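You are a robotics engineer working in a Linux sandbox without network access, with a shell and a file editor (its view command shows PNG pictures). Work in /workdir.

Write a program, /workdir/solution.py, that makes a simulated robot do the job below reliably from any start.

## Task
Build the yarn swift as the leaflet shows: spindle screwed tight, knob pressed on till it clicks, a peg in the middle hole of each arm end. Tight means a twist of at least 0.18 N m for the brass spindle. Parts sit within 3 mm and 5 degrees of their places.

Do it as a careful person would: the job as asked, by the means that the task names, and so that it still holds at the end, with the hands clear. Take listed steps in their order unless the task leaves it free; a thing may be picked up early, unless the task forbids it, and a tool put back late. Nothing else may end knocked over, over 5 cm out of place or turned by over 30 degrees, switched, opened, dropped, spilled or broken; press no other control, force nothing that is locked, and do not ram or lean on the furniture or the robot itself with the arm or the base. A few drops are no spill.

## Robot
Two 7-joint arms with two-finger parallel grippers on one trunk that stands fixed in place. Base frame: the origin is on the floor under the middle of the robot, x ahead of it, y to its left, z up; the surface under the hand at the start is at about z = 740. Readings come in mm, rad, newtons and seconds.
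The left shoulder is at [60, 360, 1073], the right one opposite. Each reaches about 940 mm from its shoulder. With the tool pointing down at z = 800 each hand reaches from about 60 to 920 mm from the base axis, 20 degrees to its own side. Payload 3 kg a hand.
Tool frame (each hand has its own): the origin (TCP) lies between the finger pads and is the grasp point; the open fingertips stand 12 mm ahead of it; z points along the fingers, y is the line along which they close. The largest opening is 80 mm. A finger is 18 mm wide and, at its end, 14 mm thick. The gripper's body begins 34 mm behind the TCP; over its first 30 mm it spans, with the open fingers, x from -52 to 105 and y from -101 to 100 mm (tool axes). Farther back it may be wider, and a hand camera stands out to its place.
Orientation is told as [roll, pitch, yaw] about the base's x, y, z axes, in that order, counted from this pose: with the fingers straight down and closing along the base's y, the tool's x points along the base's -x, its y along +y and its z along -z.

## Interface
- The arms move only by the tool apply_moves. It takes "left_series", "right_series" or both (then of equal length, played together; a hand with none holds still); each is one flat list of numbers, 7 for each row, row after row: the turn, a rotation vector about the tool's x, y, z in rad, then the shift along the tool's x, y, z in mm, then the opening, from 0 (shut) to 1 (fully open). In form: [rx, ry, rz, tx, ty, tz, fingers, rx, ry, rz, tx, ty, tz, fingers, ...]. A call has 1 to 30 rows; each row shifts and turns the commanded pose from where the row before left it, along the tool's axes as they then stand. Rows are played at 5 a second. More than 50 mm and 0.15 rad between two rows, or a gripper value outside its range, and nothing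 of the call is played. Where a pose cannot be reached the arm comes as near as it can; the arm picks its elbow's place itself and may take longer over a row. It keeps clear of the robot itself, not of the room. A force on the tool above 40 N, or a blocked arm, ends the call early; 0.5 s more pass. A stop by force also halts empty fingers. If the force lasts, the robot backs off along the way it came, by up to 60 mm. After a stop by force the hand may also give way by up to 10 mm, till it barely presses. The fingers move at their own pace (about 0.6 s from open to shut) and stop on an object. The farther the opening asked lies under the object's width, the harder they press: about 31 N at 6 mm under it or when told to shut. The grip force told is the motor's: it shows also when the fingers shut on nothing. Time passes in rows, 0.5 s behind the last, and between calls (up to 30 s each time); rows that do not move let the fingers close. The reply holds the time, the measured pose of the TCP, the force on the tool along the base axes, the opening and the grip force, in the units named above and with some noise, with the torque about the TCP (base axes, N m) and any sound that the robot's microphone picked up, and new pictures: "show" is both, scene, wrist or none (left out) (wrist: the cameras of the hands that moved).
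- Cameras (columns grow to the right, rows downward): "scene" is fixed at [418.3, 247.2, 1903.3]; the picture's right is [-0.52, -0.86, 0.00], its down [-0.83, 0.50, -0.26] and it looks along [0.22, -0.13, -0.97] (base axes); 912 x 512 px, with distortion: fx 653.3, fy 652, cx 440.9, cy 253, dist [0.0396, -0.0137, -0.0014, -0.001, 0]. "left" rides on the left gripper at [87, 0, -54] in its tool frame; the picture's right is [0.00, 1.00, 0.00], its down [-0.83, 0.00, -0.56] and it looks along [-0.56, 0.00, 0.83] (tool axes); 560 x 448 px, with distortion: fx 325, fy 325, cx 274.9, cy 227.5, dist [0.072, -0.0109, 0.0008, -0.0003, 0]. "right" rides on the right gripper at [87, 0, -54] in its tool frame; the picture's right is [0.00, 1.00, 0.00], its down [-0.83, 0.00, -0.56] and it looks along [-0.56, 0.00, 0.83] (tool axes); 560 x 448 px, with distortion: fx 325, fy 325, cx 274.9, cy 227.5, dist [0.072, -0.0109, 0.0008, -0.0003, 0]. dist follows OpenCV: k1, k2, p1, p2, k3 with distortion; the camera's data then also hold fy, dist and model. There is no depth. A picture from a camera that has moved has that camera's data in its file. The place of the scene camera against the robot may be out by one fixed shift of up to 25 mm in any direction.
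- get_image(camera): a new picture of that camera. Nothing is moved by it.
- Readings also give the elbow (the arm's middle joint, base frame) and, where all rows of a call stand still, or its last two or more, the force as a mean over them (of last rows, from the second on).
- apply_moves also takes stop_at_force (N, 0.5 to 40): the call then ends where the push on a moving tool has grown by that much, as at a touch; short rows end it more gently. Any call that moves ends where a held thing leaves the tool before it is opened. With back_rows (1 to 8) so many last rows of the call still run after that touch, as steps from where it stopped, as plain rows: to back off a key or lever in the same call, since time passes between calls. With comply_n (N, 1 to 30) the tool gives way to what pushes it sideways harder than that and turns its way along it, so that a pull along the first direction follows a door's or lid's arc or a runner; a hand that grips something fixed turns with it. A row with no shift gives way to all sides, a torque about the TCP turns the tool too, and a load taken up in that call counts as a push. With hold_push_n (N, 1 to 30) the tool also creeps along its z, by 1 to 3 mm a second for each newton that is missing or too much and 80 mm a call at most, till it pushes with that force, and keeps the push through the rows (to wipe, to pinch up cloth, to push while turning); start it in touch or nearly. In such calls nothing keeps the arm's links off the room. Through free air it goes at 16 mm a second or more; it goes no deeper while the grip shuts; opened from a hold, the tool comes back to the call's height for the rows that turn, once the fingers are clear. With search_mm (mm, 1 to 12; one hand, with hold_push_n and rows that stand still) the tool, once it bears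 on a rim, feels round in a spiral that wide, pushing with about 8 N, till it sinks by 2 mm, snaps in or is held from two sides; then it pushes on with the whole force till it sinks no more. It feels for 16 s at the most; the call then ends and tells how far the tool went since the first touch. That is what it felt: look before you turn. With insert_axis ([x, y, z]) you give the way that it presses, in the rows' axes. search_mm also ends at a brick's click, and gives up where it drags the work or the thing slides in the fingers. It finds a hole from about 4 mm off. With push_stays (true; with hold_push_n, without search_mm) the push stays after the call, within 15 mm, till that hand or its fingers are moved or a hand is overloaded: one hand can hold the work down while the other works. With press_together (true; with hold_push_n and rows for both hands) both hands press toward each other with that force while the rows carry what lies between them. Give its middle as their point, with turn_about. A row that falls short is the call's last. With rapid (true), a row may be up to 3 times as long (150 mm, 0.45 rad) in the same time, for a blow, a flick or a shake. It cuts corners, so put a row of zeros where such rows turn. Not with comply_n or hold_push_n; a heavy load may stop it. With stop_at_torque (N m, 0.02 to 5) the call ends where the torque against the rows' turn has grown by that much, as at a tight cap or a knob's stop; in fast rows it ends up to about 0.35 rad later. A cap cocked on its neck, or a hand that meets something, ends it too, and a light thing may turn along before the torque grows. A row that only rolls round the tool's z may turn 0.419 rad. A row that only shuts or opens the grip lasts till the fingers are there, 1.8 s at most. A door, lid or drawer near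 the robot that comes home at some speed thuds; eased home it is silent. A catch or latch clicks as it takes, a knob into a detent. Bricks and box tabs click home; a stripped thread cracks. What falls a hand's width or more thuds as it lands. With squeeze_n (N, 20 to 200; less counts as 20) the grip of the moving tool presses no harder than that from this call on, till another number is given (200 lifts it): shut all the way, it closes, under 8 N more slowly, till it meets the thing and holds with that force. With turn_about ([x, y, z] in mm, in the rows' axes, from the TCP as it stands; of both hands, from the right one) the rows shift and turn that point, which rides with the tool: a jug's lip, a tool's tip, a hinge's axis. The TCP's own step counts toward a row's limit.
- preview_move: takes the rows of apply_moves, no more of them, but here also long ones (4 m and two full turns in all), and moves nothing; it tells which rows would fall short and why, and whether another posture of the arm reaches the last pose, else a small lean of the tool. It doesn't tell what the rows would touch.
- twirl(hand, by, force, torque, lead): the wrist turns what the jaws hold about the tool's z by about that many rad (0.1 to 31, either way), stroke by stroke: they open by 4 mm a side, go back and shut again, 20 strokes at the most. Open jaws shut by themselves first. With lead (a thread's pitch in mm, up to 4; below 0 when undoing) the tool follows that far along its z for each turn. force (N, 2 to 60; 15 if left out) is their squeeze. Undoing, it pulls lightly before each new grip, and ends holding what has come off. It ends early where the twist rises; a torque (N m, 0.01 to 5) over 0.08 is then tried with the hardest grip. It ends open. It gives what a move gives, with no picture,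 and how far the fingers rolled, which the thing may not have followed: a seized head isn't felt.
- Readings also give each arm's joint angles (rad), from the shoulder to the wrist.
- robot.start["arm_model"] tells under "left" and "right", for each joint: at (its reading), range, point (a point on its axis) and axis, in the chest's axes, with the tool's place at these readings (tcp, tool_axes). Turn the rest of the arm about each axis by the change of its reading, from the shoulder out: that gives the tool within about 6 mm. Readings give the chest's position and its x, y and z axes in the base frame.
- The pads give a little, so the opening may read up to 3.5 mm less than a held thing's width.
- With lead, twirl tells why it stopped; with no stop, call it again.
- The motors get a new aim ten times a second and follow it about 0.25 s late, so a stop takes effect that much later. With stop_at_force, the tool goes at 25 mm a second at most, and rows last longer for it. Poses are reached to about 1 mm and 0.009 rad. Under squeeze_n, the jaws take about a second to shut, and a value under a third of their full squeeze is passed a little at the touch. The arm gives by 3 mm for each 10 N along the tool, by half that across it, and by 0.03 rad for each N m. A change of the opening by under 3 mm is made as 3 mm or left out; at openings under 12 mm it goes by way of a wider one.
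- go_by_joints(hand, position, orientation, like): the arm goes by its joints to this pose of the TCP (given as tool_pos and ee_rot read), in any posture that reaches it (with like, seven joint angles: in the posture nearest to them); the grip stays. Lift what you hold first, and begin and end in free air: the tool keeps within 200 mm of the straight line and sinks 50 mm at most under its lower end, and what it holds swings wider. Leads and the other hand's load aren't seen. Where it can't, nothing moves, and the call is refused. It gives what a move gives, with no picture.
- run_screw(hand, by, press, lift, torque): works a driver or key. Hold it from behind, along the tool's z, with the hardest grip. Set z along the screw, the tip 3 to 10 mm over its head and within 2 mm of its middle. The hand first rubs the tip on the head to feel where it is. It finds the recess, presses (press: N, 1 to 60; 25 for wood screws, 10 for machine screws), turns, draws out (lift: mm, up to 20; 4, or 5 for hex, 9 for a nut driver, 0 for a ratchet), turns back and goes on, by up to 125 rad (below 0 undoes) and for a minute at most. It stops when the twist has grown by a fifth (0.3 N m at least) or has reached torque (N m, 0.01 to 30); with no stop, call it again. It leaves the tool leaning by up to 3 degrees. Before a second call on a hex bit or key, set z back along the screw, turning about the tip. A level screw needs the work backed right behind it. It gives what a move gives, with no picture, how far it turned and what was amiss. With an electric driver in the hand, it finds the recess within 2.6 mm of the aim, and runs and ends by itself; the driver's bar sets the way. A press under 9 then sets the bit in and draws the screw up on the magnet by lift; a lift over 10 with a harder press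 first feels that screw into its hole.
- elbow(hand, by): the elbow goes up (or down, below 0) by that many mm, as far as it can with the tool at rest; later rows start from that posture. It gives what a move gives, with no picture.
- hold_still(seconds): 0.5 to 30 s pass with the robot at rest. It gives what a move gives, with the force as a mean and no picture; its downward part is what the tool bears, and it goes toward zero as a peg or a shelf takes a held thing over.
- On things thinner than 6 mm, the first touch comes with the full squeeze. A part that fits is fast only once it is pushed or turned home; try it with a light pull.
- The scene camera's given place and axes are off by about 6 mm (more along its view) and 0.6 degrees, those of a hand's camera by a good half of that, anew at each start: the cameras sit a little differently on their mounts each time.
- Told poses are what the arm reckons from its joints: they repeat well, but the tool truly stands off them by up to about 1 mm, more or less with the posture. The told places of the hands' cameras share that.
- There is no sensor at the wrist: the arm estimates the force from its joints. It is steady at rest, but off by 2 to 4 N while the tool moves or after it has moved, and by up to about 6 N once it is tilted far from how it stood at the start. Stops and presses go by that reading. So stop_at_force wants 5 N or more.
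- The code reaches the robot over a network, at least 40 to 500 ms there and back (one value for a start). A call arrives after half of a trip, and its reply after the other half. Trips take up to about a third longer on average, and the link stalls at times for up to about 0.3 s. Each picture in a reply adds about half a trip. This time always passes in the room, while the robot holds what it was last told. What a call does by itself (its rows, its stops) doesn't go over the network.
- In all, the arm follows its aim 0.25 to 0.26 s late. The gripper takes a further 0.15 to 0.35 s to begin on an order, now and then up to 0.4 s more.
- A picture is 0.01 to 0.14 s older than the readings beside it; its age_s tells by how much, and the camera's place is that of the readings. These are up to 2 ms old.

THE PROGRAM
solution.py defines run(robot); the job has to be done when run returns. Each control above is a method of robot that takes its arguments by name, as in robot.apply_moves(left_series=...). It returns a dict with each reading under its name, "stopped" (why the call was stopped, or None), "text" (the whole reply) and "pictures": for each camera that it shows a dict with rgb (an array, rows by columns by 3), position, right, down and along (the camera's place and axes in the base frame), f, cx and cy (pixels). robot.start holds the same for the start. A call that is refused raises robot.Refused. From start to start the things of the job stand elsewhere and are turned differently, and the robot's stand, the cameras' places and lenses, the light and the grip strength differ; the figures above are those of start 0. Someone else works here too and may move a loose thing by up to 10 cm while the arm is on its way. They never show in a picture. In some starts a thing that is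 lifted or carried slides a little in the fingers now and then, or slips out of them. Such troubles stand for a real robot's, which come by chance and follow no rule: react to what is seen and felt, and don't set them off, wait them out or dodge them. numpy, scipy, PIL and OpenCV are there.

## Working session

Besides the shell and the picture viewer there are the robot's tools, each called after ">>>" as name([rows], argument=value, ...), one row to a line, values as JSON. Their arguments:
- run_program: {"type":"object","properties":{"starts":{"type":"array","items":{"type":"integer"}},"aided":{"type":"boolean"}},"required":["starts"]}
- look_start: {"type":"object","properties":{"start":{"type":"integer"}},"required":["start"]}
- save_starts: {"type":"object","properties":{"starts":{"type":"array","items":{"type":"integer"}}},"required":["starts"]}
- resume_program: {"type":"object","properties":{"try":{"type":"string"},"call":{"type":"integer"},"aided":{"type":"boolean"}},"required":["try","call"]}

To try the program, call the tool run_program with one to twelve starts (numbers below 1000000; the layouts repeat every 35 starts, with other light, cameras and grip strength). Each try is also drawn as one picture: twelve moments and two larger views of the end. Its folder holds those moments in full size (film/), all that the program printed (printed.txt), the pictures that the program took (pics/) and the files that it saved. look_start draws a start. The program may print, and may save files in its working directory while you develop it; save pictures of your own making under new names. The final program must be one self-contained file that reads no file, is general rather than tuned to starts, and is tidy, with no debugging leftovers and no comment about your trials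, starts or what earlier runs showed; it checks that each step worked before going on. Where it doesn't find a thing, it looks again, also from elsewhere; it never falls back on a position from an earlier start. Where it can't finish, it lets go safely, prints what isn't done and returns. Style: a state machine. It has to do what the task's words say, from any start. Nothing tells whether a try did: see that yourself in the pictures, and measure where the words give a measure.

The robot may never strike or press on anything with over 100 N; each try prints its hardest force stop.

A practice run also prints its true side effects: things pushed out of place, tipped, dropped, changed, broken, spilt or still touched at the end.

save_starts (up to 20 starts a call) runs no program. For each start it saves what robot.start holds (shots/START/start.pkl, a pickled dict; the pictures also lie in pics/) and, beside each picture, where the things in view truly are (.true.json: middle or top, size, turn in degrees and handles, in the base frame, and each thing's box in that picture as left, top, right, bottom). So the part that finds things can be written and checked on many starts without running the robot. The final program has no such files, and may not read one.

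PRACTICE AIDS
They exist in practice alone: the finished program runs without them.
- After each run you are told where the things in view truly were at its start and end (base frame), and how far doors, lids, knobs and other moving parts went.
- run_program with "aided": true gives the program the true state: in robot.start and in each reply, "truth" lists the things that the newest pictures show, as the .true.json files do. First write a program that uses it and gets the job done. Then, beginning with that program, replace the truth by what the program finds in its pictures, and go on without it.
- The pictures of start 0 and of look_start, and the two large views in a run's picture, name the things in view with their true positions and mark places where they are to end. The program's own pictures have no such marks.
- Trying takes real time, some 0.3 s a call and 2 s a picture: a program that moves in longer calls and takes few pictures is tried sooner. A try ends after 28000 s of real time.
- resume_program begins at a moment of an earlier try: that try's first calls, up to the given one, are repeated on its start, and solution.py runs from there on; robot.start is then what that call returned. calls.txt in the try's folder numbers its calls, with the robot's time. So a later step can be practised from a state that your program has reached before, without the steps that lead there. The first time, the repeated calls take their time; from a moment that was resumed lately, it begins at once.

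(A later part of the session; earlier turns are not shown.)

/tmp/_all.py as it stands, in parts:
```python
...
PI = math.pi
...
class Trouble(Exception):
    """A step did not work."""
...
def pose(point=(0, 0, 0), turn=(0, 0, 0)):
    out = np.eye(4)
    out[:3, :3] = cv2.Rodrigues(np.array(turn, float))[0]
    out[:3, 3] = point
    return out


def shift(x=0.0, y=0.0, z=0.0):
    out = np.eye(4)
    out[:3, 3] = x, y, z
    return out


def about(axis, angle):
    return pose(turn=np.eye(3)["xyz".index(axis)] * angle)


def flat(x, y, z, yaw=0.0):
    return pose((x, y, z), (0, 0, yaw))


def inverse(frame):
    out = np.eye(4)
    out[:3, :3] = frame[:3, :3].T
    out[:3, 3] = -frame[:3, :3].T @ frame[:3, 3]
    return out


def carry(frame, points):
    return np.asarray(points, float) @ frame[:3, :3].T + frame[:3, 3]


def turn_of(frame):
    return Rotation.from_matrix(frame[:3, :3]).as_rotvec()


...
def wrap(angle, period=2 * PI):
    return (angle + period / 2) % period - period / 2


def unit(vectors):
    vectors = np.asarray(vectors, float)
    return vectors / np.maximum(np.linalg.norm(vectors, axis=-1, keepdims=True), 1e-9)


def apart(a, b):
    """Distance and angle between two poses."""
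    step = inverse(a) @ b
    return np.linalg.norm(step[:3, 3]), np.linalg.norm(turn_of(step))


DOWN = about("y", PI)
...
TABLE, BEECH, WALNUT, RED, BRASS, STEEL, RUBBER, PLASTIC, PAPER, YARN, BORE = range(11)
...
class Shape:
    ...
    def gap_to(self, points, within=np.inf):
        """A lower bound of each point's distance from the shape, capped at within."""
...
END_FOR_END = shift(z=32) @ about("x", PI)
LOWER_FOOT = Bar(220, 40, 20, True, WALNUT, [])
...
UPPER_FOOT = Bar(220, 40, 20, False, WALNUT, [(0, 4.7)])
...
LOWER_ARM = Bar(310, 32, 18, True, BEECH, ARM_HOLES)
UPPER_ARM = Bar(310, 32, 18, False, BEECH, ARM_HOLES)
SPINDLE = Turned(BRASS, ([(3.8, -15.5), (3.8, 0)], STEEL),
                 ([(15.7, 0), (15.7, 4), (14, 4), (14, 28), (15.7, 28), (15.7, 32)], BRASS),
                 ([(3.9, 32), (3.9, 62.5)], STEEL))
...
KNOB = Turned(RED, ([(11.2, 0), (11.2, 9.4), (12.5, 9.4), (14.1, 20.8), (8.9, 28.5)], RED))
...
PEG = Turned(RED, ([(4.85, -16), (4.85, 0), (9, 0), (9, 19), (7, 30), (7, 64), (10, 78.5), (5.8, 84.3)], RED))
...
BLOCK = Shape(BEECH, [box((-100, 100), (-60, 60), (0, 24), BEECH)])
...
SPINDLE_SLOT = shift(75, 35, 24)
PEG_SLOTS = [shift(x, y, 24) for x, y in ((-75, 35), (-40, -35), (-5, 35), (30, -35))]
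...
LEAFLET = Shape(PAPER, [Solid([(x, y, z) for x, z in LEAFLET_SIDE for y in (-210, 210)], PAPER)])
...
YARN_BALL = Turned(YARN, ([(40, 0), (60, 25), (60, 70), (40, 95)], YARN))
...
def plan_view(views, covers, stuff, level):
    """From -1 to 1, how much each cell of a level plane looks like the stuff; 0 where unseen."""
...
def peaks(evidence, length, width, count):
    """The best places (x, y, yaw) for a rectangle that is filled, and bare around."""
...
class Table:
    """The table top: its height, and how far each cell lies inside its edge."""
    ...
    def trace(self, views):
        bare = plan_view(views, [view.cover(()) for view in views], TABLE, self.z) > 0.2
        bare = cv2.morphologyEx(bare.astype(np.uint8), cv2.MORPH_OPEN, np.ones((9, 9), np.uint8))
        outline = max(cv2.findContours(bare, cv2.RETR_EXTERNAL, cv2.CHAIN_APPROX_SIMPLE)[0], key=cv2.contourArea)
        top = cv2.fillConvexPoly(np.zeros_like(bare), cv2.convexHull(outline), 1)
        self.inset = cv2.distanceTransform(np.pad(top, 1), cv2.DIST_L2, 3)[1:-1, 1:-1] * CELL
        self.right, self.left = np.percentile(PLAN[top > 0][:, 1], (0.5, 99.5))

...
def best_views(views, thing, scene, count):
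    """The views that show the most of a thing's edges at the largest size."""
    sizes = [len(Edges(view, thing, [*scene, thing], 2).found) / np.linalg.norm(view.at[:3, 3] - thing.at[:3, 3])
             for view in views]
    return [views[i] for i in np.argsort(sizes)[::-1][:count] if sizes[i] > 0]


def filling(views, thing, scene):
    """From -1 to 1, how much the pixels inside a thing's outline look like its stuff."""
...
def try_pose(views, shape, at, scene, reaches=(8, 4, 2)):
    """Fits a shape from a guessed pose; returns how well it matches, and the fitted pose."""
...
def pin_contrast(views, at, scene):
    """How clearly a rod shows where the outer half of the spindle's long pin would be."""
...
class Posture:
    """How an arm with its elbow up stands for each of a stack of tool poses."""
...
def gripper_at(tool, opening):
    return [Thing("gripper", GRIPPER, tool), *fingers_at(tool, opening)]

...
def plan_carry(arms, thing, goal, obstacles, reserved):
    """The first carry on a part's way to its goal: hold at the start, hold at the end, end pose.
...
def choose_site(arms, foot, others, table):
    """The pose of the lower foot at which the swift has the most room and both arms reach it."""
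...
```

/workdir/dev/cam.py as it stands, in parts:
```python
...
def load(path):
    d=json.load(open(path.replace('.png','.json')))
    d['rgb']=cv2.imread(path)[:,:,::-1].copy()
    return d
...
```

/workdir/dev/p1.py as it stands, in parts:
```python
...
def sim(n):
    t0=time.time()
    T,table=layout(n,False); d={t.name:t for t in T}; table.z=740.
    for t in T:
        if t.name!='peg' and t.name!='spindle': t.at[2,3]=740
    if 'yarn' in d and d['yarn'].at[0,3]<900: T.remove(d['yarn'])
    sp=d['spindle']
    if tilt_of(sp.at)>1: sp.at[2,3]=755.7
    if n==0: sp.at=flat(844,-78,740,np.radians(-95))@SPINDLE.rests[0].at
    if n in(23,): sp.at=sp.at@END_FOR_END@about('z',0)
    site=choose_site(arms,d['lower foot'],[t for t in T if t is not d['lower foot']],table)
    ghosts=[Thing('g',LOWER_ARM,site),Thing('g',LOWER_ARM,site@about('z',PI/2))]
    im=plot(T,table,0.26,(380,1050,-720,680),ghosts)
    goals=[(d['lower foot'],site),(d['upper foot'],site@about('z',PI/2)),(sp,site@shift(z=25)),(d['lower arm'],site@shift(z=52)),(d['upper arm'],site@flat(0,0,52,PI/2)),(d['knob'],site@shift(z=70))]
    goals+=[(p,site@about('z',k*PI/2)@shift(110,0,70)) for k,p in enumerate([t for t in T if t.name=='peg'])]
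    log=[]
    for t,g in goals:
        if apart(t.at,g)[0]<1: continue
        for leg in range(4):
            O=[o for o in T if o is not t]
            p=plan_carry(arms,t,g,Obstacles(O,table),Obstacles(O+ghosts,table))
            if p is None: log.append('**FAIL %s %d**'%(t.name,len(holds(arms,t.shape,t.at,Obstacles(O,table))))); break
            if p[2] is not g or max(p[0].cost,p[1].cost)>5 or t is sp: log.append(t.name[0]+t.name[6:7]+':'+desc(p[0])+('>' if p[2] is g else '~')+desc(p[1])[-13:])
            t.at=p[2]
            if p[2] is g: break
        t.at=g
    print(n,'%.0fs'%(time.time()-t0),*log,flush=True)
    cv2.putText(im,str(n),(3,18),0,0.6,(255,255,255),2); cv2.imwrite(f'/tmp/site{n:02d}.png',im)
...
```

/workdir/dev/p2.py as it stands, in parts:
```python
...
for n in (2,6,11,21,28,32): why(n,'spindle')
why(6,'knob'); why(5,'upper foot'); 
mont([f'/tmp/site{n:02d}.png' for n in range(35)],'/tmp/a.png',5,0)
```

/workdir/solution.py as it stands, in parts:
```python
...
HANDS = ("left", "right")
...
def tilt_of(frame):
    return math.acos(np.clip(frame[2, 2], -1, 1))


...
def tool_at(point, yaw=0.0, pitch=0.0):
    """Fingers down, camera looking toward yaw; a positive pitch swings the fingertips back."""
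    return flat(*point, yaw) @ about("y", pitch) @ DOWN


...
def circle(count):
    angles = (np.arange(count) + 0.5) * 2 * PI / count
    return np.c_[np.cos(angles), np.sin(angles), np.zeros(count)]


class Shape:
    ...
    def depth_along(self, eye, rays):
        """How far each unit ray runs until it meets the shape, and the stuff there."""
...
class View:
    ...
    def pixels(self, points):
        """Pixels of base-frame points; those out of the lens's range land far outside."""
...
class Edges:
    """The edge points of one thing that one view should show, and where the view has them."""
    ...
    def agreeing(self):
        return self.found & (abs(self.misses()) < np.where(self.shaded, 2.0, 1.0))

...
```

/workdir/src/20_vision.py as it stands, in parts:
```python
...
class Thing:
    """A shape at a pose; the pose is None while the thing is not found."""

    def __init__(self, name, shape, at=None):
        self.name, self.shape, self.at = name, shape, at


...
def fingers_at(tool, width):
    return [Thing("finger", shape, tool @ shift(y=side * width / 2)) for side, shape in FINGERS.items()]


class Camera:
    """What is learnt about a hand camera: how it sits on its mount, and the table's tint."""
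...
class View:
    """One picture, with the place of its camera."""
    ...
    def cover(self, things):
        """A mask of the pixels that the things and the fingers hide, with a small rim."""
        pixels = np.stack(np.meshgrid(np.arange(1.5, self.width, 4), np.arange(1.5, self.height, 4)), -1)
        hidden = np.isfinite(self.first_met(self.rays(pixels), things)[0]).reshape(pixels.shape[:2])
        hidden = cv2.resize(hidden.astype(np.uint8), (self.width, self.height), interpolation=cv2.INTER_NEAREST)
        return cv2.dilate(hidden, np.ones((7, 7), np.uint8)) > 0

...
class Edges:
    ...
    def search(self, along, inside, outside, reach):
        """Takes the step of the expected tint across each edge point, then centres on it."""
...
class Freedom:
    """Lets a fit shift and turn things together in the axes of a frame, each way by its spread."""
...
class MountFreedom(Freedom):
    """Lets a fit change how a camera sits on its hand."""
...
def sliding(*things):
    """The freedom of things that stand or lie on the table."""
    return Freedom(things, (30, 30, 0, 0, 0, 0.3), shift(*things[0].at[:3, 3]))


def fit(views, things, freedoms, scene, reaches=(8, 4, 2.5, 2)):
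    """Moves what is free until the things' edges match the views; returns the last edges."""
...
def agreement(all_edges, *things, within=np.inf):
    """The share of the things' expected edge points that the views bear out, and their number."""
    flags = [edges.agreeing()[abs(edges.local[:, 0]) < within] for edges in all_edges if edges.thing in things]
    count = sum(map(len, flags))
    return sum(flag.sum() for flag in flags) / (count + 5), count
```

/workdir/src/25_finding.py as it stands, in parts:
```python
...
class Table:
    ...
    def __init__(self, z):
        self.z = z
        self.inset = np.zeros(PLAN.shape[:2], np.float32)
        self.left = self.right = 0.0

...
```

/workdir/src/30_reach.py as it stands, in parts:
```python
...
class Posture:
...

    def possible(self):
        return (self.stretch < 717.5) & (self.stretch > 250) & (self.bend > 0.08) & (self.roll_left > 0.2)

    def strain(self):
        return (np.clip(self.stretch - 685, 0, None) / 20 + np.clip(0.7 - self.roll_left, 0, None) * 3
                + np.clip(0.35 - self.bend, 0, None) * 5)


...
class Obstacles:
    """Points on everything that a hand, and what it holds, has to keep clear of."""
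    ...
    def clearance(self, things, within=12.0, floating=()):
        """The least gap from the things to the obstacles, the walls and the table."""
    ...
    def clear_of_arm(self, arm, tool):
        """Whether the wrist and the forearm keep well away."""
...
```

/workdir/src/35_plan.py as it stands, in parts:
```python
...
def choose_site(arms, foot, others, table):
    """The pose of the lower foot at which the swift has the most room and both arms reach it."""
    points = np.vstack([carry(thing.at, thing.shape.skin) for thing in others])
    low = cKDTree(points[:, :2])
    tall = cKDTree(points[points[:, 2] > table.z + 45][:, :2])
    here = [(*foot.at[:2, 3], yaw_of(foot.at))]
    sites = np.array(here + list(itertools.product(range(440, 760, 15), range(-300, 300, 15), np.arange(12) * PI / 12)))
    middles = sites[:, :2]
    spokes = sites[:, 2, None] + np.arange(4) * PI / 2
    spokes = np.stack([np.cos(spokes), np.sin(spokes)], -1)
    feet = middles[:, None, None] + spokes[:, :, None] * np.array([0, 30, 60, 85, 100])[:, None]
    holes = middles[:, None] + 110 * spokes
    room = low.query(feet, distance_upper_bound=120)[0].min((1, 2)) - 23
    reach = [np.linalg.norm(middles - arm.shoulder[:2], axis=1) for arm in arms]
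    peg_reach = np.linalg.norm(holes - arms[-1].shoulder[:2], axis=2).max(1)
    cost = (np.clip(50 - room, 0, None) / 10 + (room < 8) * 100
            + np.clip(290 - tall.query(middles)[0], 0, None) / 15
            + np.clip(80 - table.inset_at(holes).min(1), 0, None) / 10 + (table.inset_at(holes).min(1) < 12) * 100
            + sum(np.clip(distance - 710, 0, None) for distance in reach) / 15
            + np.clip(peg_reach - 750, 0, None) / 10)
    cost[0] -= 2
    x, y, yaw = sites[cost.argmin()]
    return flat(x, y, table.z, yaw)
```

```bash
cd /workdir; cat > src/40_arm.py <<'EOF'


# ---------------------------------------------------------------- one arm

FULL_OPENING = 80.0


class Arm:
    """One arm: its latest readings, its camera, the part that it holds, and its plain moves."""

    def __init__(self, robot, name):
        self.robot, self.name, self.camera = robot, name, Camera()
        model = robot.start["arm_model"][name]
        self.shoulder = np.add(model["point"][0], robot.start["chest position"])
        self.roll_range = np.sort(np.sign(np.dot(model["axis"][6], model["tool_axes"][2])) * np.array(model["range"][6]))
        self.load = self.in_hand = None
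        self.opening = FULL_OPENING
        self.read(robot.start)
        self.first_view = self.view_in(robot.start)
        self.eye = inverse(self.tool) @ self.first_view.told

    def read(self, reply):
        turn = Rotation.from_euler("xyz", reply[self.name + "_ee_rot"]).as_rotvec()
        self.tool = pose(reply[self.name + "_tool_pos"], turn) @ DOWN
        self.width = reply[self.name + "_gripper_width"]
        self.force = np.array(reply[self.name + "_contact_force"])
        self.moment = np.array(reply[self.name + "_moment"])
        self.text = reply["text"]
        if self.load:
            self.load.at = self.tool @ self.in_hand
        return reply["stopped"]

    def view_in(self, reply):
        return View(reply["pictures"][self.name], self.camera, fingers_at(self.tool, self.width))

    def look(self):
        return self.view_in(self.robot.get_image(camera=self.name))

    def hand_at(self, tool):
        """The hand and its load, with the tool at a pose."""
        hand = gripper_at(tool, max(self.width, self.opening))
        return hand + [Thing("load", self.load.shape, tool @ self.in_hand)] if self.load else hand

    def sweep(self, start, end, stride=40.0):
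        """Poses from start to end; the roll goes the way round that the last joint allows."""
        rolls = Posture(self, [start, end]).roll
        swing = unit(np.cross(start[:3, 2], end[:3, 2])) * math.acos(np.clip(start[:3, 2] @ end[:3, 2], -1, 1))
        line = end[:3, 3] - start[:3, 3]
        for count in itertools.count(int(np.linalg.norm(line) / stride) + 1):
            shares = np.arange(1, count + 1) / count
            tools = np.array([shift(*start[:3, 3] + share * line) @ pose(turn=share * swing) @ shift(*-start[:3, 3]) @ start
                              for share in shares])
            lacking = np.interp(shares, (0, 1), rolls) - Posture(self, tools).roll
            tools = [tool @ about("z", angle) for tool, angle in zip(tools, lacking)]
            if count > 90 or max(apart(a, b)[1] for a, b in zip([start, *tools], tools)) < 0.13:
                return tools

    def play(self, tools, **options):
        """Takes the tool through the poses; returns why it was stopped, if it was."""
        steps = [inverse(a) @ b for a, b in zip([self.tool, *tools], tools)]
        rows = [[*turn_of(step), *step[:3, 3], self.opening / FULL_OPENING] for step in steps]
        for first in range(0, len(rows), 30):
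            options[self.name + "_series"] = np.ravel(rows[first:first + 30]).tolist()
            stopped = self.read(self.robot.apply_moves(**options))
            if stopped:
                return stopped
        return None

    def follow(self, tools):
        """A move through free air that has to arrive."""
        stopped = self.play([*tools, tools[-1]])
        if stopped or apart(self.tool, tools[-1])[0] > 6:
            raise Trouble(f"the {self.name} hand did not get through: {stopped or 'out of reach'}")

    def move(self, goal):
        self.follow(self.sweep(self.tool, goal))

    def feel(self, goal, force, stride=5.0):
        """A slow move that ends at a touch; returns whether it did."""
        return bool(self.play(self.sweep(self.tool, goal, stride), stop_at_force=force))

    def set_opening(self, opening, **options):
        self.opening = min(opening, FULL_OPENING)
        self.play([self.tool], **options)

    def take(self, thing):
        self.load, self.in_hand = thing, inverse(self.tool) @ thing.at

    def release(self, gap):
        self.load = None
        self.set_opening(self.width + 2 * gap)
EOF
cat > src/50_scene.py <<'EOF'


# ---------------------------------------------------------------- what stands where

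GOOD_MATCH = {BRASS: 0.3, WALNUT: 0.5, BEECH: 0.5, RED: 0.5}


class Scene:
    """The things on the table, as far as the pictures have shown them."""

    def __init__(self):
        self.table = Table(740.0)
        self.leaflet, self.yarn = Thing("leaflet", LEAFLET), Thing("yarn", YARN_BALL)
        self.block = Thing("block", BLOCK)
        self.lower_foot, self.upper_foot = Thing("lower foot", LOWER_FOOT), Thing("upper foot", UPPER_FOOT)
        self.lower_arm, self.upper_arm = Thing("lower arm", LOWER_ARM), Thing("upper arm", UPPER_ARM)
        self.spindle, self.knob = Thing("spindle", SPINDLE), Thing("knob", KNOB)
        self.pegs = [Thing("peg", PEG) for _ in PEG_SLOTS]
        self.bars = [self.lower_foot, self.upper_foot, self.lower_arm, self.upper_arm]
        self.parts = [*self.bars, self.spindle, self.knob, *self.pegs]

    def known(self, *without):
        things = (self.leaflet, self.yarn, self.block, *self.parts)
        return [thing for thing in things if thing.at is not None and thing not in without]

    def group(self, thing):
        """A thing and all that rides on it."""
        return [thing] + [rider for part in self.parts if part.on is thing for rider in self.group(part)]

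    def put(self, thing, at):
        motion = at @ inverse(thing.at)
        for member in self.group(thing):
            member.at = motion @ member.at

    def calibrate(self, views, reaches):
        """Fits the cameras' mounts, the table's height and all the parts to the views at once."""
        things = self.known(self.leaflet, self.yarn)
        height = Freedom(things, (0, 0, 20, 0, 0, 0), np.eye(4))
        freedoms = [sliding(*self.group(thing)) for thing in things if thing.on is None]
        freedoms += [MountFreedom(camera) for camera in {view.camera: None for view in views}]
        fit(views, things, [height, *freedoms, *map(JitterFreedom, views)], self.known(), reaches)
        self.table.z += height.moved[2]

    def find_block(self, views):
        """The pegs tell which way round the block stands."""
        for thing in (self.block, *self.pegs):
            thing.at = None
        scene, best = self.known(), 0.0
        for score, at in search(views, BLOCK, scene, self.table, BLOCK.rests)[:2]:
            block = Thing("trial", BLOCK, at)
            chosen = best_views(views, block, scene, 4)
            score += np.mean([try_pose(chosen, PEG, at @ slot, [*scene, block], (6, 2))[0] for slot in PEG_SLOTS])
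            if score > best:
                best, self.block.at = score, at
        if self.block.at is not None:
            for peg, slot in zip(self.pegs, PEG_SLOTS):
                peg.at, peg.on = self.block.at @ slot, self.block

    def find_bystanders(self, views):
        """The leaflet, which faces the robot, and the ball of yarn."""
        self.leaflet.at = self.yarn.at = None
        for thing, level, size in ((self.leaflet, 0, (420, 30)), (self.yarn, 45, (100, 100))):
            evidence = plan_view(views, [view.cover(self.known()) for view in views], thing.shape.stuff, self.table.z + level)
            for x, y, yaw in peaks(np.where(self.table.inset > 0, evidence, -0.5), *size, 1):
                thing.at = flat(x, y, self.table.z, wrap(yaw - PI / 2, PI))
                if thing is self.leaflet:
                    thing.at = thing.at @ shift(-15)
                    fit(views, [thing], [sliding(thing)], self.known(), (8, 4, 2))

    def find(self, part, views):
        """Searches the whole table for a loose part."""
        part.at = part.on = None
        scene = self.known()
        matches = [(score, at, None) for score, at in search(views, part.shape, scene, self.table, part.shape.rests)]
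        if part is self.spindle and self.block.at is not None:
            matches.append((*try_pose(views, SPINDLE, self.block.at @ SPINDLE_SLOT, scene, (4, 2)), self.block))
        score, at, on = max(matches, key=lambda match: match[0], default=(0, None, None))
        if score > GOOD_MATCH[part.shape.stuff]:
            part.at, part.on = at, on

    def orient_spindle(self, views):
        """Turns the lying spindle's long pin to the end that shows one; returns how sure that is."""
        scene, merits = self.known(self.spindle), []
        ways = self.spindle.at, self.spindle.at @ END_FOR_END
        for at in ways:
            contrast = pin_contrast(views, at, scene)
            tip = carry(at, [(0, 0, 58)])
            buried = any(thing.shape.gap_to(carry(inverse(thing.at), tip), 5)[0] < -1 for thing in scene)
            merits.append(-1 if buried else 0.15 if contrast is None else contrast)
        self.spindle.at = ways[np.argmax(merits)]
        return np.ptp(merits)

    def survey(self, views):
        """Finds everything roughly, calibrates the cameras on it, and finds it again."""
        self.table.trace(views)
        for parts, reaches in ((self.bars, (8, 5, 3, 2)), ([*self.bars, self.knob, self.spindle], (3, 2))):
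            for part in parts:
                part.at = None
            self.find_block(views)
            for part in parts:
                self.find(part, views)
            self.calibrate(views, reaches)
            self.find_bystanders(views)

    def track(self, thing, views, reaches=(10, 5, 2.5, 2)):
        """Corrects the pose of a thing and of what it stands on; returns whether it was there."""
        while thing.on:
            thing = thing.on
        group, before = self.group(thing), thing.at
        score, count = agreement(fit(views, group, [sliding(*group)], self.known(), reaches), *group)
        there = score * np.clip(0.5 + filling(views, thing, self.known(thing)), 0, 1) > GOOD_MATCH[thing.shape.stuff]
        if not there:
            self.put(thing, before)
        return there

    def track_load(self, arm, view):
        """Corrects how a part sits in the fingers; returns how well it matches."""
        part = arm.load
        slack = Freedom([part], (4, 0.5, 2, 0.01, 0.1, 0.01), arm.tool)
        score = agreement(fit([view], [part], [slack], self.known(), (14, 8, 4, 2.5, 2)), part)[0]
        arm.take(part)
        return score
EOF
python - <<'EOF'
import re
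p='/workdir/src/20_vision.py'; s=open(p).read()
s=s.replace('''    """A shape at a pose; the pose is None while the thing is not found."""

    def __init__(self, name, shape, at=None):
        self.name, self.shape, self.at = name, shape, at
''','''    """A shape at a pose, which is None while it is not found; on is the thing that it sits in."""

    def __init__(self, name, shape, at=None):
        self.name, self.shape, self.at, self.on = name, shape, at, None
''')
open(p,'w').write(s)
EOF
```

```text
(no output)
```

```bash
cd /workdir; cat > src/60_work.py <<'EOF'


# ---------------------------------------------------------------- looking, picking and placing

HOVER = shift(z=70)


class Worker:
    """Looks, picks and places with one hand at a time; the other waits out of the way."""

    def __init__(self, robot):
        self.arms = [Arm(robot, name) for name in HANDS]
        self.scene = Scene()

    def obstacles(self, *without):
        return Obstacles(self.scene.known(*without), self.scene.table)

    def parking(self, arm):
        table = self.scene.table
        return tool_at((380, np.clip(1.2 * arm.shoulder[1], table.right + 115, table.left - 115), table.z + 320))

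    def park(self, arm):
        if apart(arm.tool, self.parking(arm))[0] > 30:
            arm.follow(self.route(arm, self.parking(arm)))

    def route(self, arm, goal):
        """The lowest clear way up, across and down; an empty hand stays above all loose things."""
        obstacles = self.obstacles(arm.load)
        floor = self.scene.table.z + (45 if arm.load else 125)
        heights = np.arange(min(arm.tool[2, 3], goal[2, 3]), floor + 300, 20)
        for margin, height in itertools.product((18, 8, 3), heights):
            start, end = (shift(z=max(height - tool[2, 3], 0)) @ tool for tool in (arm.tool, goal))
            across = [start, *arm.sweep(start, end, 25)]
            hands = [arm.hand_at(tool) for tool in across]
            if (min(carry(thing.at, thing.shape.corners)[:, 2].min() for hand in hands for thing in hand) > floor
                    and Posture(arm, across).passable().all()
                    and all(obstacles.clearance(hand, margin + 1) > margin and obstacles.clear_of_arm(arm, tool)
                            for hand, tool in zip(hands, across))):
                corners = [arm.tool, start, end, goal]
                return [tool for a, b in zip(corners, corners[1:]) if sum(apart(a, b)) > 0.01 for tool in arm.sweep(a, b)]
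        raise Trouble(f"the {arm.name} hand has no clear way")

    def travel(self, arm, goal):
        for other in self.arms:
            if other is not arm:
                self.park(other)
        distance, angle = apart(arm.tool, goal)
        arm.follow(arm.sweep(arm.tool, goal) if distance < 10 and angle < 0.15 else self.route(arm, goal))

    def aimed(self, arm, point, yaw, pitch, distance):
        """The tool pose from which the hand's camera has a point in the middle of its picture."""
        tool = tool_at((0, 0, 0), yaw, pitch)
        return shift(*point - carry(tool @ arm.eye, (0, 0, distance))) @ tool

    def scan(self):
        """Pictures of the whole table from high up, with each camera from several sides."""
        views, z = [], self.scene.table.z
        for arm in self.arms:
            arm.opening = FULL_OPENING
            arm.move(shift(z=max(z + 260 - arm.tool[2, 3], 0)) @ arm.tool)
            arm.move(tool_at((400, 1.1 * arm.shoulder[1], z + 320)))
        for arm in self.arms:
            side, rest = np.sign(arm.shoulder[1]), arm.tool
            middle = np.array([700, 50 + 250 * side, z])
            tools = [tool_at((610, y * side, z + 340), 0, 0.35) for y in (370, 50)]
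            tools += [self.aimed(arm, middle, yaw * side, pitch, 320) for yaw, pitch in ((-1.3, 0.25), (0, -0.1), (1.2, 0.25))]
            for tool in tools:
                arm.move(tool)
                views.append(arm.look())
            arm.move(rest)
        return views

    def study(self, point, count, distance=230, avoid=()):
        """Pictures of a place from the steepest free viewpoints, each from another side."""
        obstacles, floor, choices = self.obstacles(), self.scene.table.z + 128, []
        for arm, yaw, pitch, far in itertools.product(self.arms, np.arange(16) * PI / 8, (0, 0.25, 0.5), (1, 1.25)):
            tool = self.aimed(arm, point, yaw, pitch, distance * far)
            posture, hand, eye = Posture(arm, tool), gripper_at(tool, FULL_OPENING), (tool @ arm.eye)[:3, 3]
            low = min(carry(thing.at, thing.shape.corners)[:, 2].min() for thing in hand)
            if posture.possible()[0] and low > floor and obstacles.clearance(hand, 26) > 25 and obstacles.clear_of_arm(arm, tool):
                targets = point + 30 * circle(8)
                depths = [thing.shape.depth_along(carry(inverse(thing.at), eye), unit(targets - eye) @ thing.at[:3, :3])[0]
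                          for thing in self.scene.known() if np.linalg.norm(thing.at[:3, 3] - point) > 25]
                hidden = np.mean(np.min(depths, axis=0) < np.linalg.norm(targets - eye, axis=1))
                idle = apart(arm.tool, self.parking(arm))[0] < 30
                choices.append((posture.strain()[0] + 4 * hidden + 3 * far - 2 * pitch + idle, arm, tool, eye))
        views = list(avoid)
        while choices and len(views) < len(avoid) + count:
            eyes = np.array([point] + [view.at[:3, 3] for view in views])
            choices.sort(key=lambda choice: choice[0] + np.clip(150 - np.linalg.norm(eyes - choice[3], axis=1), 0, None).sum() / 30)
            _, arm, tool, _ = choices.pop(0)
            arm.opening = FULL_OPENING
            self.travel(arm, tool)
            views.append(arm.look())
        return views[len(avoid):]

    def pick(self, part, hold):
        """Takes a part up; returns False, untouched, where it no longer lies as planned."""
        arm, scene = hold.arm, self.scene
        part.at = planned = hold.tool @ inverse(hold.grasp.tool)
        arm.opening = FULL_OPENING
        self.travel(arm, HOVER @ hold.tool)
        if not scene.track(part, [arm.look()]):
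            raise Trouble(f"the {part.name} is not where it was")
        distance, angle = apart(planned, part.at)
        if distance > 4 or angle > 0.1:
            return False
        tool = part.at @ hold.grasp.tool
        arm.opening = min(hold.grasp.width + 2 * hold.gap, FULL_OPENING)
        arm.follow([HOVER @ tool] * 3)
        if arm.feel(tool, 10):
            raise Trouble(f"the fingers met something on their way to the {part.name}")
        arm.set_opening(0)
        if abs(arm.width - hold.grasp.width) > 3.6:
            raise Trouble(f"the fingers missed the {part.name}")
        arm.take(part)
        part.on = None
        arm.feel(shift(z=25) @ arm.tool, 25)
        arm.move(HOVER @ tool)
        scene.track_load(arm, arm.look())
        return True

    def line_up(self, arm, anchor, offset, height):
        """Brings the held part to a height above its place, which is an offset from the anchor."""
        def tool():
            return shift(z=height) @ anchor.at @ offset @ inverse(arm.in_hand)

        self.travel(arm, tool())
        for _ in range(4):
            view = arm.look()
            self.scene.track_load(arm, view)
            if not self.scene.track(anchor, [view]):
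                raise Trouble(f"the {anchor.name} is not where it was")
            distance, angle = apart(arm.tool, tool())
            if distance < 1.5 and angle < 0.02:
                return
            self.travel(arm, tool())
EOF
python - <<'EOF'
p='/workdir/src/30_reach.py'; s=open(p).read()
s=s.replace('''    def possible(self):
        return (self.stretch < 717.5) & (self.stretch > 250) & (self.bend > 0.08) & (self.roll_left > 0.2)
''','''    def possible(self):
        """Whether work can be done there, with some reach to spare for corrections."""
        return (self.stretch < 717.5) & (self.stretch > 250) & (self.bend > 0.08) & (self.roll_left > 0.2)

    def passable(self):
        return (self.stretch < 721) & (self.stretch > 240) & (self.bend > 0.01) & (self.roll_left > 0.06)
''')
open(p,'w').write(s)
p='/workdir/src/25_finding.py'; s=open(p).read()
s=s.replace("self.left = self.right = 0.0","self.left, self.right = 900.0, -900.0")
open(p,'w').write(s)
EOF
cat > dev/harness.py <<'EOF'


# ======== dev harness
import os, pickle, time
_LOG=open('log.txt','w')
def L(*a):
    s=' '.join(str(np.round(x,2)) if isinstance(x,(float,np.ndarray,np.floating)) else str(x) for x in a)
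    _LOG.write(s+'\n'); _LOG.flush()
def P(*a):
    L(*a); print(*[np.round(x,2) if isinstance(x,(float,np.ndarray,np.floating)) else x for x in a])
np.set_printoptions(suppress=True,linewidth=200)
class Spy:
    def __init__(s,r): s.r=r; s.start=r.start; s.Refused=r.Refused; s.n=0; s.pics=0
    def __getattr__(s,k):
        f=getattr(s.r,k)
        def g(**kw):
            s.n+=1; rep=f(**kw)
            h='left' if ('left_series' in kw or kw.get('hand')=='left' or kw.get('camera')=='left') else 'right'
            o={a:b for a,b in kw.items() if not a.endswith('series') and a not in('hand','camera')}
            if k=='get_image': s.pics+=1; L('#%d'%s.n,'pic',s.pics,h)
            else:
                ser=kw.get(h+'_series',[])
                L('#%d'%s.n,k if k!='apply_moves' else 'mv%d'%(len(ser)//7),h[0],o or '','t%.0f'%rep['clock'],np.array(rep[h+'_tool_pos']),'F',np.array(rep[h+'_contact_force']),'M',np.array(rep[h+'_moment']),'w',rep[h+'_gripper_width'],rep['stopped'] or '',
                  ' | '.join(l for l in rep['text'].split('\n') if l and not l.startswith(('left_','right_','chest','clock'))))
            return rep
        return g
def six(T): return np.r_[T[:3,3],np.degrees(turn_of(T))]
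def overlay(view,things,scene,name):
    im=cv2.resize(view.rgb.astype(np.uint8)[:,:,::-1],None,fx=2,fy=2,interpolation=cv2.INTER_CUBIC)
    for t in things:
        if t.at is None: continue
        e=Edges(view,t,scene,2)
        for p,ok,f in zip(view.pixels(carry(t.at,e.local)),e.agreeing(),e.found):
            cv2.circle(im,tuple(int(round(x)) for x in ((p+.5)*2-.5)*16),20,(0,255,0) if ok else (0,0,255) if f else (255,0,255),-1,cv2.LINE_AA,4)
    cv2.imwrite(name+'.jpg',im[::-1,::-1])
SPY=None
_track=Scene.track
def track(s,thing,views,*a,**k):
    b=thing.at.copy(); r=_track(s,thing,views,*a,**k)
    g=thing
    while g.on: g=g.on
    g=s.group(g); sc=agreement([Edges(v,t,s.known(),2) for v in views for t in g],*g)
    L('   track',thing.name,r,'%.2f/%d'%sc,'d',(thing.at[:3,3]-b[:3,3]),np.degrees(turn_of(inverse(b)@thing.at))[2])
    overlay(views[-1],s.known(),s.known(),'o%03d'%SPY.n); return r
Scene.track=track
_tl=Scene.track_load
def tl(s,arm,view,*a,**k):
    b=arm.tool@arm.in_hand; r=_tl(s,arm,view,*a,**k); d=arm.load.at
    L('   load',arm.load.name,r,'d(tool)',arm.tool[:3,:3].T@(d[:3,3]-b[:3,3]),np.degrees(arm.tool[:3,:3].T@turn_of(d@inverse(b))))
    overlay(view,s.known(),s.known(),'o%03d'%SPY.n); return r
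Scene.track_load=tl
_fo=Arm.follow
def fo(s,tools):
    _fo(s,tools); L('   err',s.tool[:3,3]-tools[-1][:3,3],np.degrees(turn_of(s.tool@inverse(tools[-1]))))
Arm.follow=fo
def desc(h):
    g=h.grasp.tool; return '%s(%.0f,%.0f|w%.0f l%.0f g%.0f c%.0f)'%(h.arm.name[0],g[0,3],g[2,3],h.grasp.width,np.degrees(math.acos(-h.tool[2,2]-1e-9)),h.gap,h.cost)
def dump(scene,name='scene'):
    pickle.dump(dict(things=[(t.name,t.at) for t in scene.known()],table=(scene.table.z,scene.table.inset,scene.table.left,scene.table.right)),open(name+'.pkl','wb'))
EOF
cat > dev/e1.py <<'EOF'
def run(robot):
    global SPY
    SPY=robot=Spy(robot)
    w=Worker(robot); sc=w.scene
    t0=time.time()
    V=[a.first_view for a in w.arms]+w.scan()
    sc.survey(V); P('survey',time.time()-t0,sc.table.z,[t.name for t in sc.parts if t.at is None])
    pt=carry(sc.block.at,(130,0,15)) if sc.spindle.at is None else carry(sc.spindle.at,(0,0,16))
    V2=w.study(pt,2); sc.find(sc.spindle,V+V2)
    if tilt_of(sc.spindle.at)>1: P('orient',sc.orient_spindle(V2))
    for i,v in enumerate(V2): overlay(v,sc.known(),sc.known(),'study%d'%i)
    dump(sc)
    site=choose_site(w.arms,sc.lower_foot,sc.known(sc.lower_foot),sc.table)
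    ghosts=[Thing('g',LOWER_ARM,site),Thing('g',LOWER_ARM,site@about('z',PI/2))]
    def bring(part,anchor,offset,entry):
        for leg in range(5):
            goal=anchor.at@offset if anchor else offset
            pick,place,end=plan_carry(w.arms,part,goal,w.obstacles(part),Obstacles(sc.known(part)+ghosts,sc.table))
            P(part.name,desc(pick),'>' if end is goal else '~',desc(place))
            if not w.pick(part,pick): continue
            arm=pick.arm; spun=place.tool@inverse(place.grasp.tool)
            if end is goal and anchor:
                off=inverse(anchor.at)@spun
                w.line_up(arm,anchor,off,entry+10)
                tool=anchor.at@off@inverse(arm.in_hand)
            else:
                w.travel(arm,shift(z=30)@spun@inverse(arm.in_hand)); sc.track_load(arm,arm.look())
                tool=spun@inverse(arm.in_hand)
            hit=arm.feel(shift(z=-3)@tool,8,2.0)
            P(' down',hit,six(inverse(tool)@arm.tool),arm.force)
            if arm.tool[2,3]>tool[2,3]+3 and anchor and end is goal:
                arm.play([arm.tool]*3,hold_push_n=10,search_mm=4,insert_axis=(-arm.tool[2,:3]).tolist())
                P(' search',six(inverse(tool)@arm.tool),arm.force)
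            arm.release(place.gap); part.at=spun
            arm.feel(shift(z=30)@arm.tool,15); arm.opening=80; arm.move(HOVER@tool)
            if end is goal and anchor: part.on=anchor; part.at=anchor.at@off
            sc.track(part,[arm.look()])
            if end is goal: return
    if apart(site,sc.lower_foot.at)[0]>1: bring(sc.lower_foot,None,site,0)
    bring(sc.upper_foot,sc.lower_foot,about('z',PI/2),20)
    bring(sc.spindle,sc.lower_foot,shift(z=25.5),10)
    dump(sc,'end')
EOF
cat > mk <<'EOF'
#!/bin/bash
# usage: ./mk [dev files...]
cd /workdir; cat src/[0-9]*.py > solution.py
for f in "$@"; do cat dev/$f.py >> solution.py; done
python -m py_compile solution.py && rm -rf __pycache__
EOF
chmod +x mk; ./mk harness e1
```

```text
(no output)
```

>>> run_program(starts=[4,5])

```text
start 4: the program crashed; ended at 117 s after 47 calls; force stops 0; side effects: none; picture: runs/011_start4/film.png
truly, at the start (base frame, mm): 
truly, at the end (base frame, mm): 
survey 58.35 739.08 ['upper foot', 'lower arm', 'upper arm']
orient 0.48
lower foot l(34,14|w40 l0 g10 c0) > l(34,14|w40 l0 g10 c0)
 down True [ -0.76  -0.74 -11.94   0.22  -0.43  -0.19] [-0.7 -0.6  1.7]
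Traceback (most recent call last):
  File "solution.py", line 1419, in run
    bring(sc.upper_foot,sc.lower_foot,about('z',PI/2),20)
    ~~~~~^^^^^^^^^^^^^^^^^^^^^^^^^^^^^^^^^^^^^^^^^^^^^^^^
  File "solution.py", line 1397, in bring
    pick,place,end=plan_carry(w.arms,part,goal,w.obstacles(part),Obstacles(sc.known(part)+ghosts,sc.table))
                   ~~~~~~~~~~^^^^^^^^^^^^^^^^^^^^^^^^^^^^^^^^^^^^^^^^^^^^^^^^^^^^^^^^^^^^^^^^^^^^^^^^^^^^^^
  File "solution.py", line 924, in plan_carry
    at_start = holds(arms, shape, thing.at, obstacles)
  File "solution.py", line 865, in holds
    tools = at @ shape.spins[None] @ np.array([grasp.tool for grasp in grasps])[:, None]
            ~~~^~~~~~~~~~~~~~~~~~~
ValueError: matmul: Input operand 0 does not have enough dimensions (has 0, gufunc core with signature (n?,k),(k,m?)->(n?,m?) requires 1)

start 5: the program crashed; ended at 119 s after 49 calls; force stops 0; side effects: none; picture: runs/011_start5/film.png
truly, at the start (base frame, mm): 
truly, at the end (base frame, mm): 
survey 52.93 740.43 ['upper foot', 'lower arm']
lower foot r(-34,14|w40 l0 g10 c1) > r(-34,14|w40 l0 g10 c1)
 down True [-0.06  0.92 -0.36 -0.04 -0.13  0.3 ] [ 0.4 -1.1 -1. ]
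Traceback (most recent call last):
  File "solution.py", line 1419, in run
    bring(sc.upper_foot,sc.lower_foot,about('z',PI/2),20)
    ~~~~~^^^^^^^^^^^^^^^^^^^^^^^^^^^^^^^^^^^^^^^^^^^^^^^^
  File "solution.py", line 1397, in bring
    pick,place,end=plan_carry(w.arms,part,goal,w.obstacles(part),Obstacles(sc.known(part)+ghosts,sc.table))
                   ~~~~~~~~~~^^^^^^^^^^^^^^^^^^^^^^^^^^^^^^^^^^^^^^^^^^^^^^^^^^^^^^^^^^^^^^^^^^^^^^^^^^^^^^
  File "solution.py", line 924, in plan_carry
    at_start = holds(arms, shape, thing.at, obstacles)
  File "solution.py", line 865, in holds
    tools = at @ shape.spins[None] @ np.array([grasp.tool for grasp in grasps])[:, None]
            ~~~^~~~~~~~~~~~~~~~~~~
ValueError: matmul: Input operand 0 does not have enough dimensions (has 0, gufunc core with signature (n?,k),(k,m?)->(n?,m?) requires 1)
```

```bash
cd /workdir; cut -c1-220 runs/011_start4/log.txt | tail -62; ls runs/011_start4
```

```text
   err [-0.02  0.14  0.15] [ 0.   -0.17  0.11]
#12 pic 4 left
#13 mv12 l  t24 [686.2 263.4 967.2] F [-2.  -0.6  0. ] M [ 0.01 -0.03  0.02] w 80.0  left joints allow a turn about the tool's z of: [5.411, -1.047]
   err [-0.17 -0.3  -0.45] [-0.09 -0.08 -0.26]
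#14 pic 5 left
#15 mv11 l  t27 [ 398.9  395.1 1060.8] F [-0.4 -1.5 -0.1] M [ 0.08 -0.04  0.  ] w 80.0  left joints allow a turn about the tool's z of: [4.538, -3.142]
   err [-0.6 -0.7  0.6] [0.06 0.17 0.11]
#16 mv7 r  t30 [ 610.5 -370.2 1079. ] F [-1.6 -0.5  0.8] M [-0.16 -0.22 -0.24] w 80.0  right joints allow a turn about the tool's z of: [2.094, -3.665]
   err [ 0.5 -0.2 -1. ] [-0.22  0.11  0.08]
#17 pic 6 right
#18 mv10 r  t33 [ 610.6  -49.1 1081.2] F [ 0.2 -0.6  1.5] M [-0.01  0.1  -0.08] w 80.0  right joints allow a turn about the tool's z of: [1.571, -4.712]
   err [0.6 0.9 1.2] [ 0.11 -0.17 -0.04]
#19 pic 7 right
#20 mv12 r  t36 [ 688.8 -238.2  967.4] F [0.5 0.5 1.7] M [ 0.    0.06 -0.17] w 80.0  right joints allow a turn about the tool's z of: [3.142, -2.967]
   err [-1.16 -1.15 -0.06] [-0.18  0.22 -0.04]
#21 pic 8 right
#22 mv12 r  t40 [ 586.8 -199.8  940.5] F [0.4 0.3 1.2] M [-0.2   0.03 -0.19] w 80.0  right joints allow a turn about the tool's z of: [1.745, -4.014]
   err [ 0.85  0.44 -0.01] [ 0.23 -0.4  -0.09]
#23 pic 9 right
#24 mv12 r  t44 [ 686.2 -163.8  967.1] F [-1.7 -0.6  1.3] M [-0.02 -0.18 -0.17] w 80.0  right joints allow a turn about the tool's z of: [0.873, -5.585]
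   err [ 0.33  0.51 -0.36] [-0.21  0.22  0.24]
#25 pic 10 right
#26 mv12 r  t47 [ 398.4 -395.6 1059. ] F [ 0.2 -0.9  0.2] M [-0.06  0.07 -0.21] w 80.0  right joints allow a turn about the tool's z of: [3.142, -4.538]
   err [-1.   0.5 -0.5] [ 0.29 -0.12 -0.4 ]
survey 58.35 739.08 ['upper foot', 'lower arm', 'upper arm']
#27 mv3 l  t70 [ 381.1  431.7 1059.4] F [-0.2 -1.4  0.7] M [ 0.04 -0.14 -0.03] w 80.0  left joints allow a turn about the tool's z of: [4.363, -3.316]
   err [ 1.1  -0.3   0.32] [-0.11 -0.11 -0.  ]
#28 mv20 r  t75 [ 786.4 -231.4  893.5] F [ 0.3 -0.8 -1. ] M [-0.06  0.14 -0.22] w 80.0  right joints allow a turn about the tool's z of: [4.014, -2.443]
   err [-1.07  0.85 -1.61] [0.12 0.16 0.26]
#29 pic 11 right
#30 mv26 r  t82 [ 781.4 -218.6  892.4] F [-0.7 -1.8 -0.5] M [ 0.14 -0.01 -0.24] w 80.0  right joints allow a turn about the tool's z of: [1.047, -5.236]
   err [0.27 0.22 1.08] [-0.41 -0.05 -0.22]
#31 pic 12 right
orient 0.48
lower foot l(34,14|w40 l0 g10 c0) > l(34,14|w40 l0 g10 c0)
#32 mv14 r  t88 [ 380.5 -433.4 1058.5] F [ 1.2 -0.3  0.8] M [-0.25  0.13 -0.15] w 80.0  right joints allow a turn about the tool's z of: [3.316, -4.363]
   err [ 0.5  -1.4  -0.58] [-0.   -0.    0.29]
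#33 mv18 l  t93 [743.3  16.7 821.8] F [-0.2 -0.9 -0.7] M [-0.12  0.04  0.08] w 80.0  left joints allow a turn about the tool's z of: [4.014, -2.094]
   err [-1.05  0.94 -1.78] [ 0.27 -0.1  -0.04]
#34 pic 13 left
   track lower foot True 0.95/148 d [-0.5   0.47  0.  ] 0.02
#35 mv4 l  t95 [743.8  16.3 823.7] F [-0.1 -0.7 -1. ] M [-0.16  0.02  0.01] w 60.0  left joints allow a turn about the tool's z of: [4.014, -2.094]
   err [-0.05  0.06  0.12] [-0.25 -0.03 -0.05]
#36 mv15 l {'stop_at_force': 10} t98 [743.4  16.2 753.5] F [ 0.  -1.4  0.6] M [0.02 0.03 0.03] w 60.0  left joints allow a turn about the tool's z of: [4.014, -2.094]
#37 mv1 l  t101 [743.4  16.2 753.4] F [-0.2 -1.   0.4] M [-0.06 -0.15 -0.02] w 39.8  left joints allow a turn about the tool's z of: [4.014, -2.094]
#38 mv6 l {'stop_at_force': 25} t103 [743.4  16.2 778.3] F [-0.4 -0.1 -2.4] M [-0.18 -0.02 -0.2 ] w 39.8  left joints allow a turn about the tool's z of: [4.014, -2.094]
#39 mv3 l  t104 [743.6  15.8 823.7] F [-0.2  0.6 -1.7] M [-0.25  0.02 -0.01] w 39.8  left joints allow a turn about the tool's z of: [4.014, -2.094]
   err [-0.25 -0.44  0.12] [ 0.13  0.02 -0.05]
#40 pic 14 left
   load lower foot 0.88 d(tool) [-0.66  1.14  0.89] [ 0.01 -0.09 -0.12]
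#41 mv11 l  t108 [614.2  97.1 784. ] F [-1.1 -0.4 -1. ] M [-0.04  0.   -0.03] w 39.8  left joints allow a turn about the tool's z of: [5.411, -1.396]
   err [ 0.18  0.07 -0.24] [0.06 0.17 0.04]
#42 pic 15 left
   load lower foot 0.82 d(tool) [-0.47 -0.53  0.35] [-0.02 -0.06 -0.1 ]
#43 mv17 l {'stop_at_force': 8} t111 [614.5  97.1 766.5] F [-0.7 -0.6  1.7] M [ 0.04 -0.07 -0.01] w 39.8 stopped in row 11 (left hand): the force on the tool changed by as much as was asked; the commanded pose now lies o
 down True [ -0.76  -0.74 -11.94   0.22  -0.43  -0.19] [-0.7 -0.6  1.7]
#44 mv1 l  t112 [614.2  97.1 766.3] F [-0.7 -0.5  0.8] M [-0.02 -0.09  0.03] w 60.0  left joints allow a turn about the tool's z of: [5.411, -1.396]
#45 mv7 l {'stop_at_force': 15} t115 [614.6  97.1 796.2] F [-0.6 -0.7  0. ] M [-0.11  0.03  0.01] w 60.0  left joints allow a turn about the tool's z of: [5.411, -1.396]
#46 mv2 l  t116 [613.4  97.4 824.9] F [-0.9 -1.2  0.1] M [-0.06 -0.01 -0.03] w 80.0  left joints allow a turn about the tool's z of: [5.411, -1.396]
   err [0.04 0.35 0.33] [-0.17  0.19  0.14]
#47 pic 16 left
   track lower foot False 0.07/147 d [ 0. -0.  0.] -0.0
calls.txt
film
film.png
log.txt
o034.jpg
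o040.jpg
o042.jpg
o047.jpg
pics
printed.txt
scene.pkl
solution.py
study0.jpg
study1.jpg
```

```bash
cd /workdir; python - <<'EOF'
p='/workdir/src/50_scene.py'; s=open(p).read()
s=s.replace("def find(self, part, views):","def find(self, part, views, strictness=1.0):")
s=s.replace("if score > GOOD_MATCH[part.shape.stuff]:\n            part.at, part.on","if score > strictness * GOOD_MATCH[part.shape.stuff]:\n            part.at, part.on")
s=s.replace("for parts, reaches in ((self.bars, (8, 5, 3, 2)), ([*self.bars, self.knob, self.spindle], (3, 2))):","for parts, strictness, reaches in ((self.bars, 0.1, (8, 5, 3, 2)), ([*self.bars, self.knob, self.spindle], 1, (3, 2))):")
s=s.replace("self.find(part, views)","self.find(part, views, strictness)")
open(p,'w').write(s)
p='/workdir/dev/harness.py'; s=open(p).read()
s=s.replace("('left_','right_','chest','clock')","('left_','right_','chest','clock','left joints','right joints','stopped')")
s=s.replace("rep['stopped'] or '',","(rep['stopped'] or '').replace('the force on the tool changed by as much as was asked','FORCE')[:260],")
open(p,'w').write(s)
EOF
grep '#43' runs/011_start4/log.txt; ./mk harness e1
```

```text
#43 mv17 l {'stop_at_force': 8} t111 [614.5  97.1 766.5] F [-0.7 -0.6  1.7] M [ 0.04 -0.07 -0.01] w 39.8 stopped in row 11 (left hand): the force on the tool changed by as much as was asked; the commanded pose now lies on the row's line, as far along as the tool got left joints allow a turn about the tool's z of: [5.411, -1.396] | stopped in row 11 (left hand): the force on the tool changed by as much as was asked; the commanded pose now lies on the row's line, as far along as the tool got
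```

>>> run_program(starts=[4,5])

```text
start 4: the program crashed; ended at 198 s after 82 calls; force stops 0; side effects: sw spindle is still touched; picture: runs/012_start4/film.png
truly, at the start (base frame, mm): 
truly, at the end (base frame, mm): 
survey 59.75 739.17 []
orient 0.43
lower foot l(34,14|w40 l0 g10 c0) > l(34,14|w40 l0 g10 c0)
 down False [-0.11 -1.07  0.93  0.18 -0.06 -0.4 ] [ 0.  -0.2  2.2]
upper foot l(34,14|w40 l0 g10 c0) > l(34,14|w40 l0 g6 c1)
 down True [-0.91  0.2  -9.54  0.11  0.4  -0.11] [-1.  -0.5  0. ]
 search [-0.41 -1.43 -9.65 -0.    0.   -0.17] [ 1.6 -2.1  5.3]
spindle r(3,49|w8 l15 g10 c3) > r(3,49|w8 l75 g10 c3)
Traceback (most recent call last):
  File "solution.py", line 1420, in run
    bring(sc.spindle,sc.lower_foot,shift(z=25.5),10)
    ~~~~~^^^^^^^^^^^^^^^^^^^^^^^^^^^^^^^^^^^^^^^^^^^
  File "solution.py", line 1403, in bring
    w.line_up(arm,anchor,off,entry+10)
    ~~~~~~~~~^^^^^^^^^^^^^^^^^^^^^^^^^
  File "solution.py", line 1316, in line_up
    raise Trouble(f"the {anchor.name} is not where it was")
<run_path>.Trouble: the lower foot is not where it was

start 5: the program crashed; ended at 195 s after 85 calls; force stops 0; side effects: sw spindle is still touched; picture: runs/012_start5/film.png
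truly, at the start (base frame, mm): 
truly, at the end (base frame, mm): 
survey 55.73 740.15 []
lower foot r(34,14|w40 l0 g10 c0) > r(34,14|w40 l0 g10 c0)
 down False [-0.18 -0.13  0.54 -0.14 -0.06  0.11] [-0.9 -1.7  2.7]
upper foot l(34,14|w40 l0 g10 c0) > l(34,14|w40 l0 g6 c1)
 down True [-0.4   0.26 -9.64 -0.06  0.08  0.05] [-1.   0.8  0.1]
 search [ 0.16 -1.15 -9.56  0.17 -0.1   0.04] [ 2.3 -0.6  6.1]
spindle r(1,51|w8 l15 g10 c4) > r(1,51|w8 l15 g10 c1)
Traceback (most recent call last):
  File "solution.py", line 1420, in run
    bring(sc.spindle,sc.lower_foot,shift(z=25.5),10)
    ~~~~~^^^^^^^^^^^^^^^^^^^^^^^^^^^^^^^^^^^^^^^^^^^
  File "solution.py", line 1403, in bring
    w.line_up(arm,anchor,off,entry+10)
    ~~~~~~~~~^^^^^^^^^^^^^^^^^^^^^^^^^
  File "solution.py", line 1316, in line_up
    raise Trouble(f"the {anchor.name} is not where it was")
<run_path>.Trouble: the lower foot is not where it was
```

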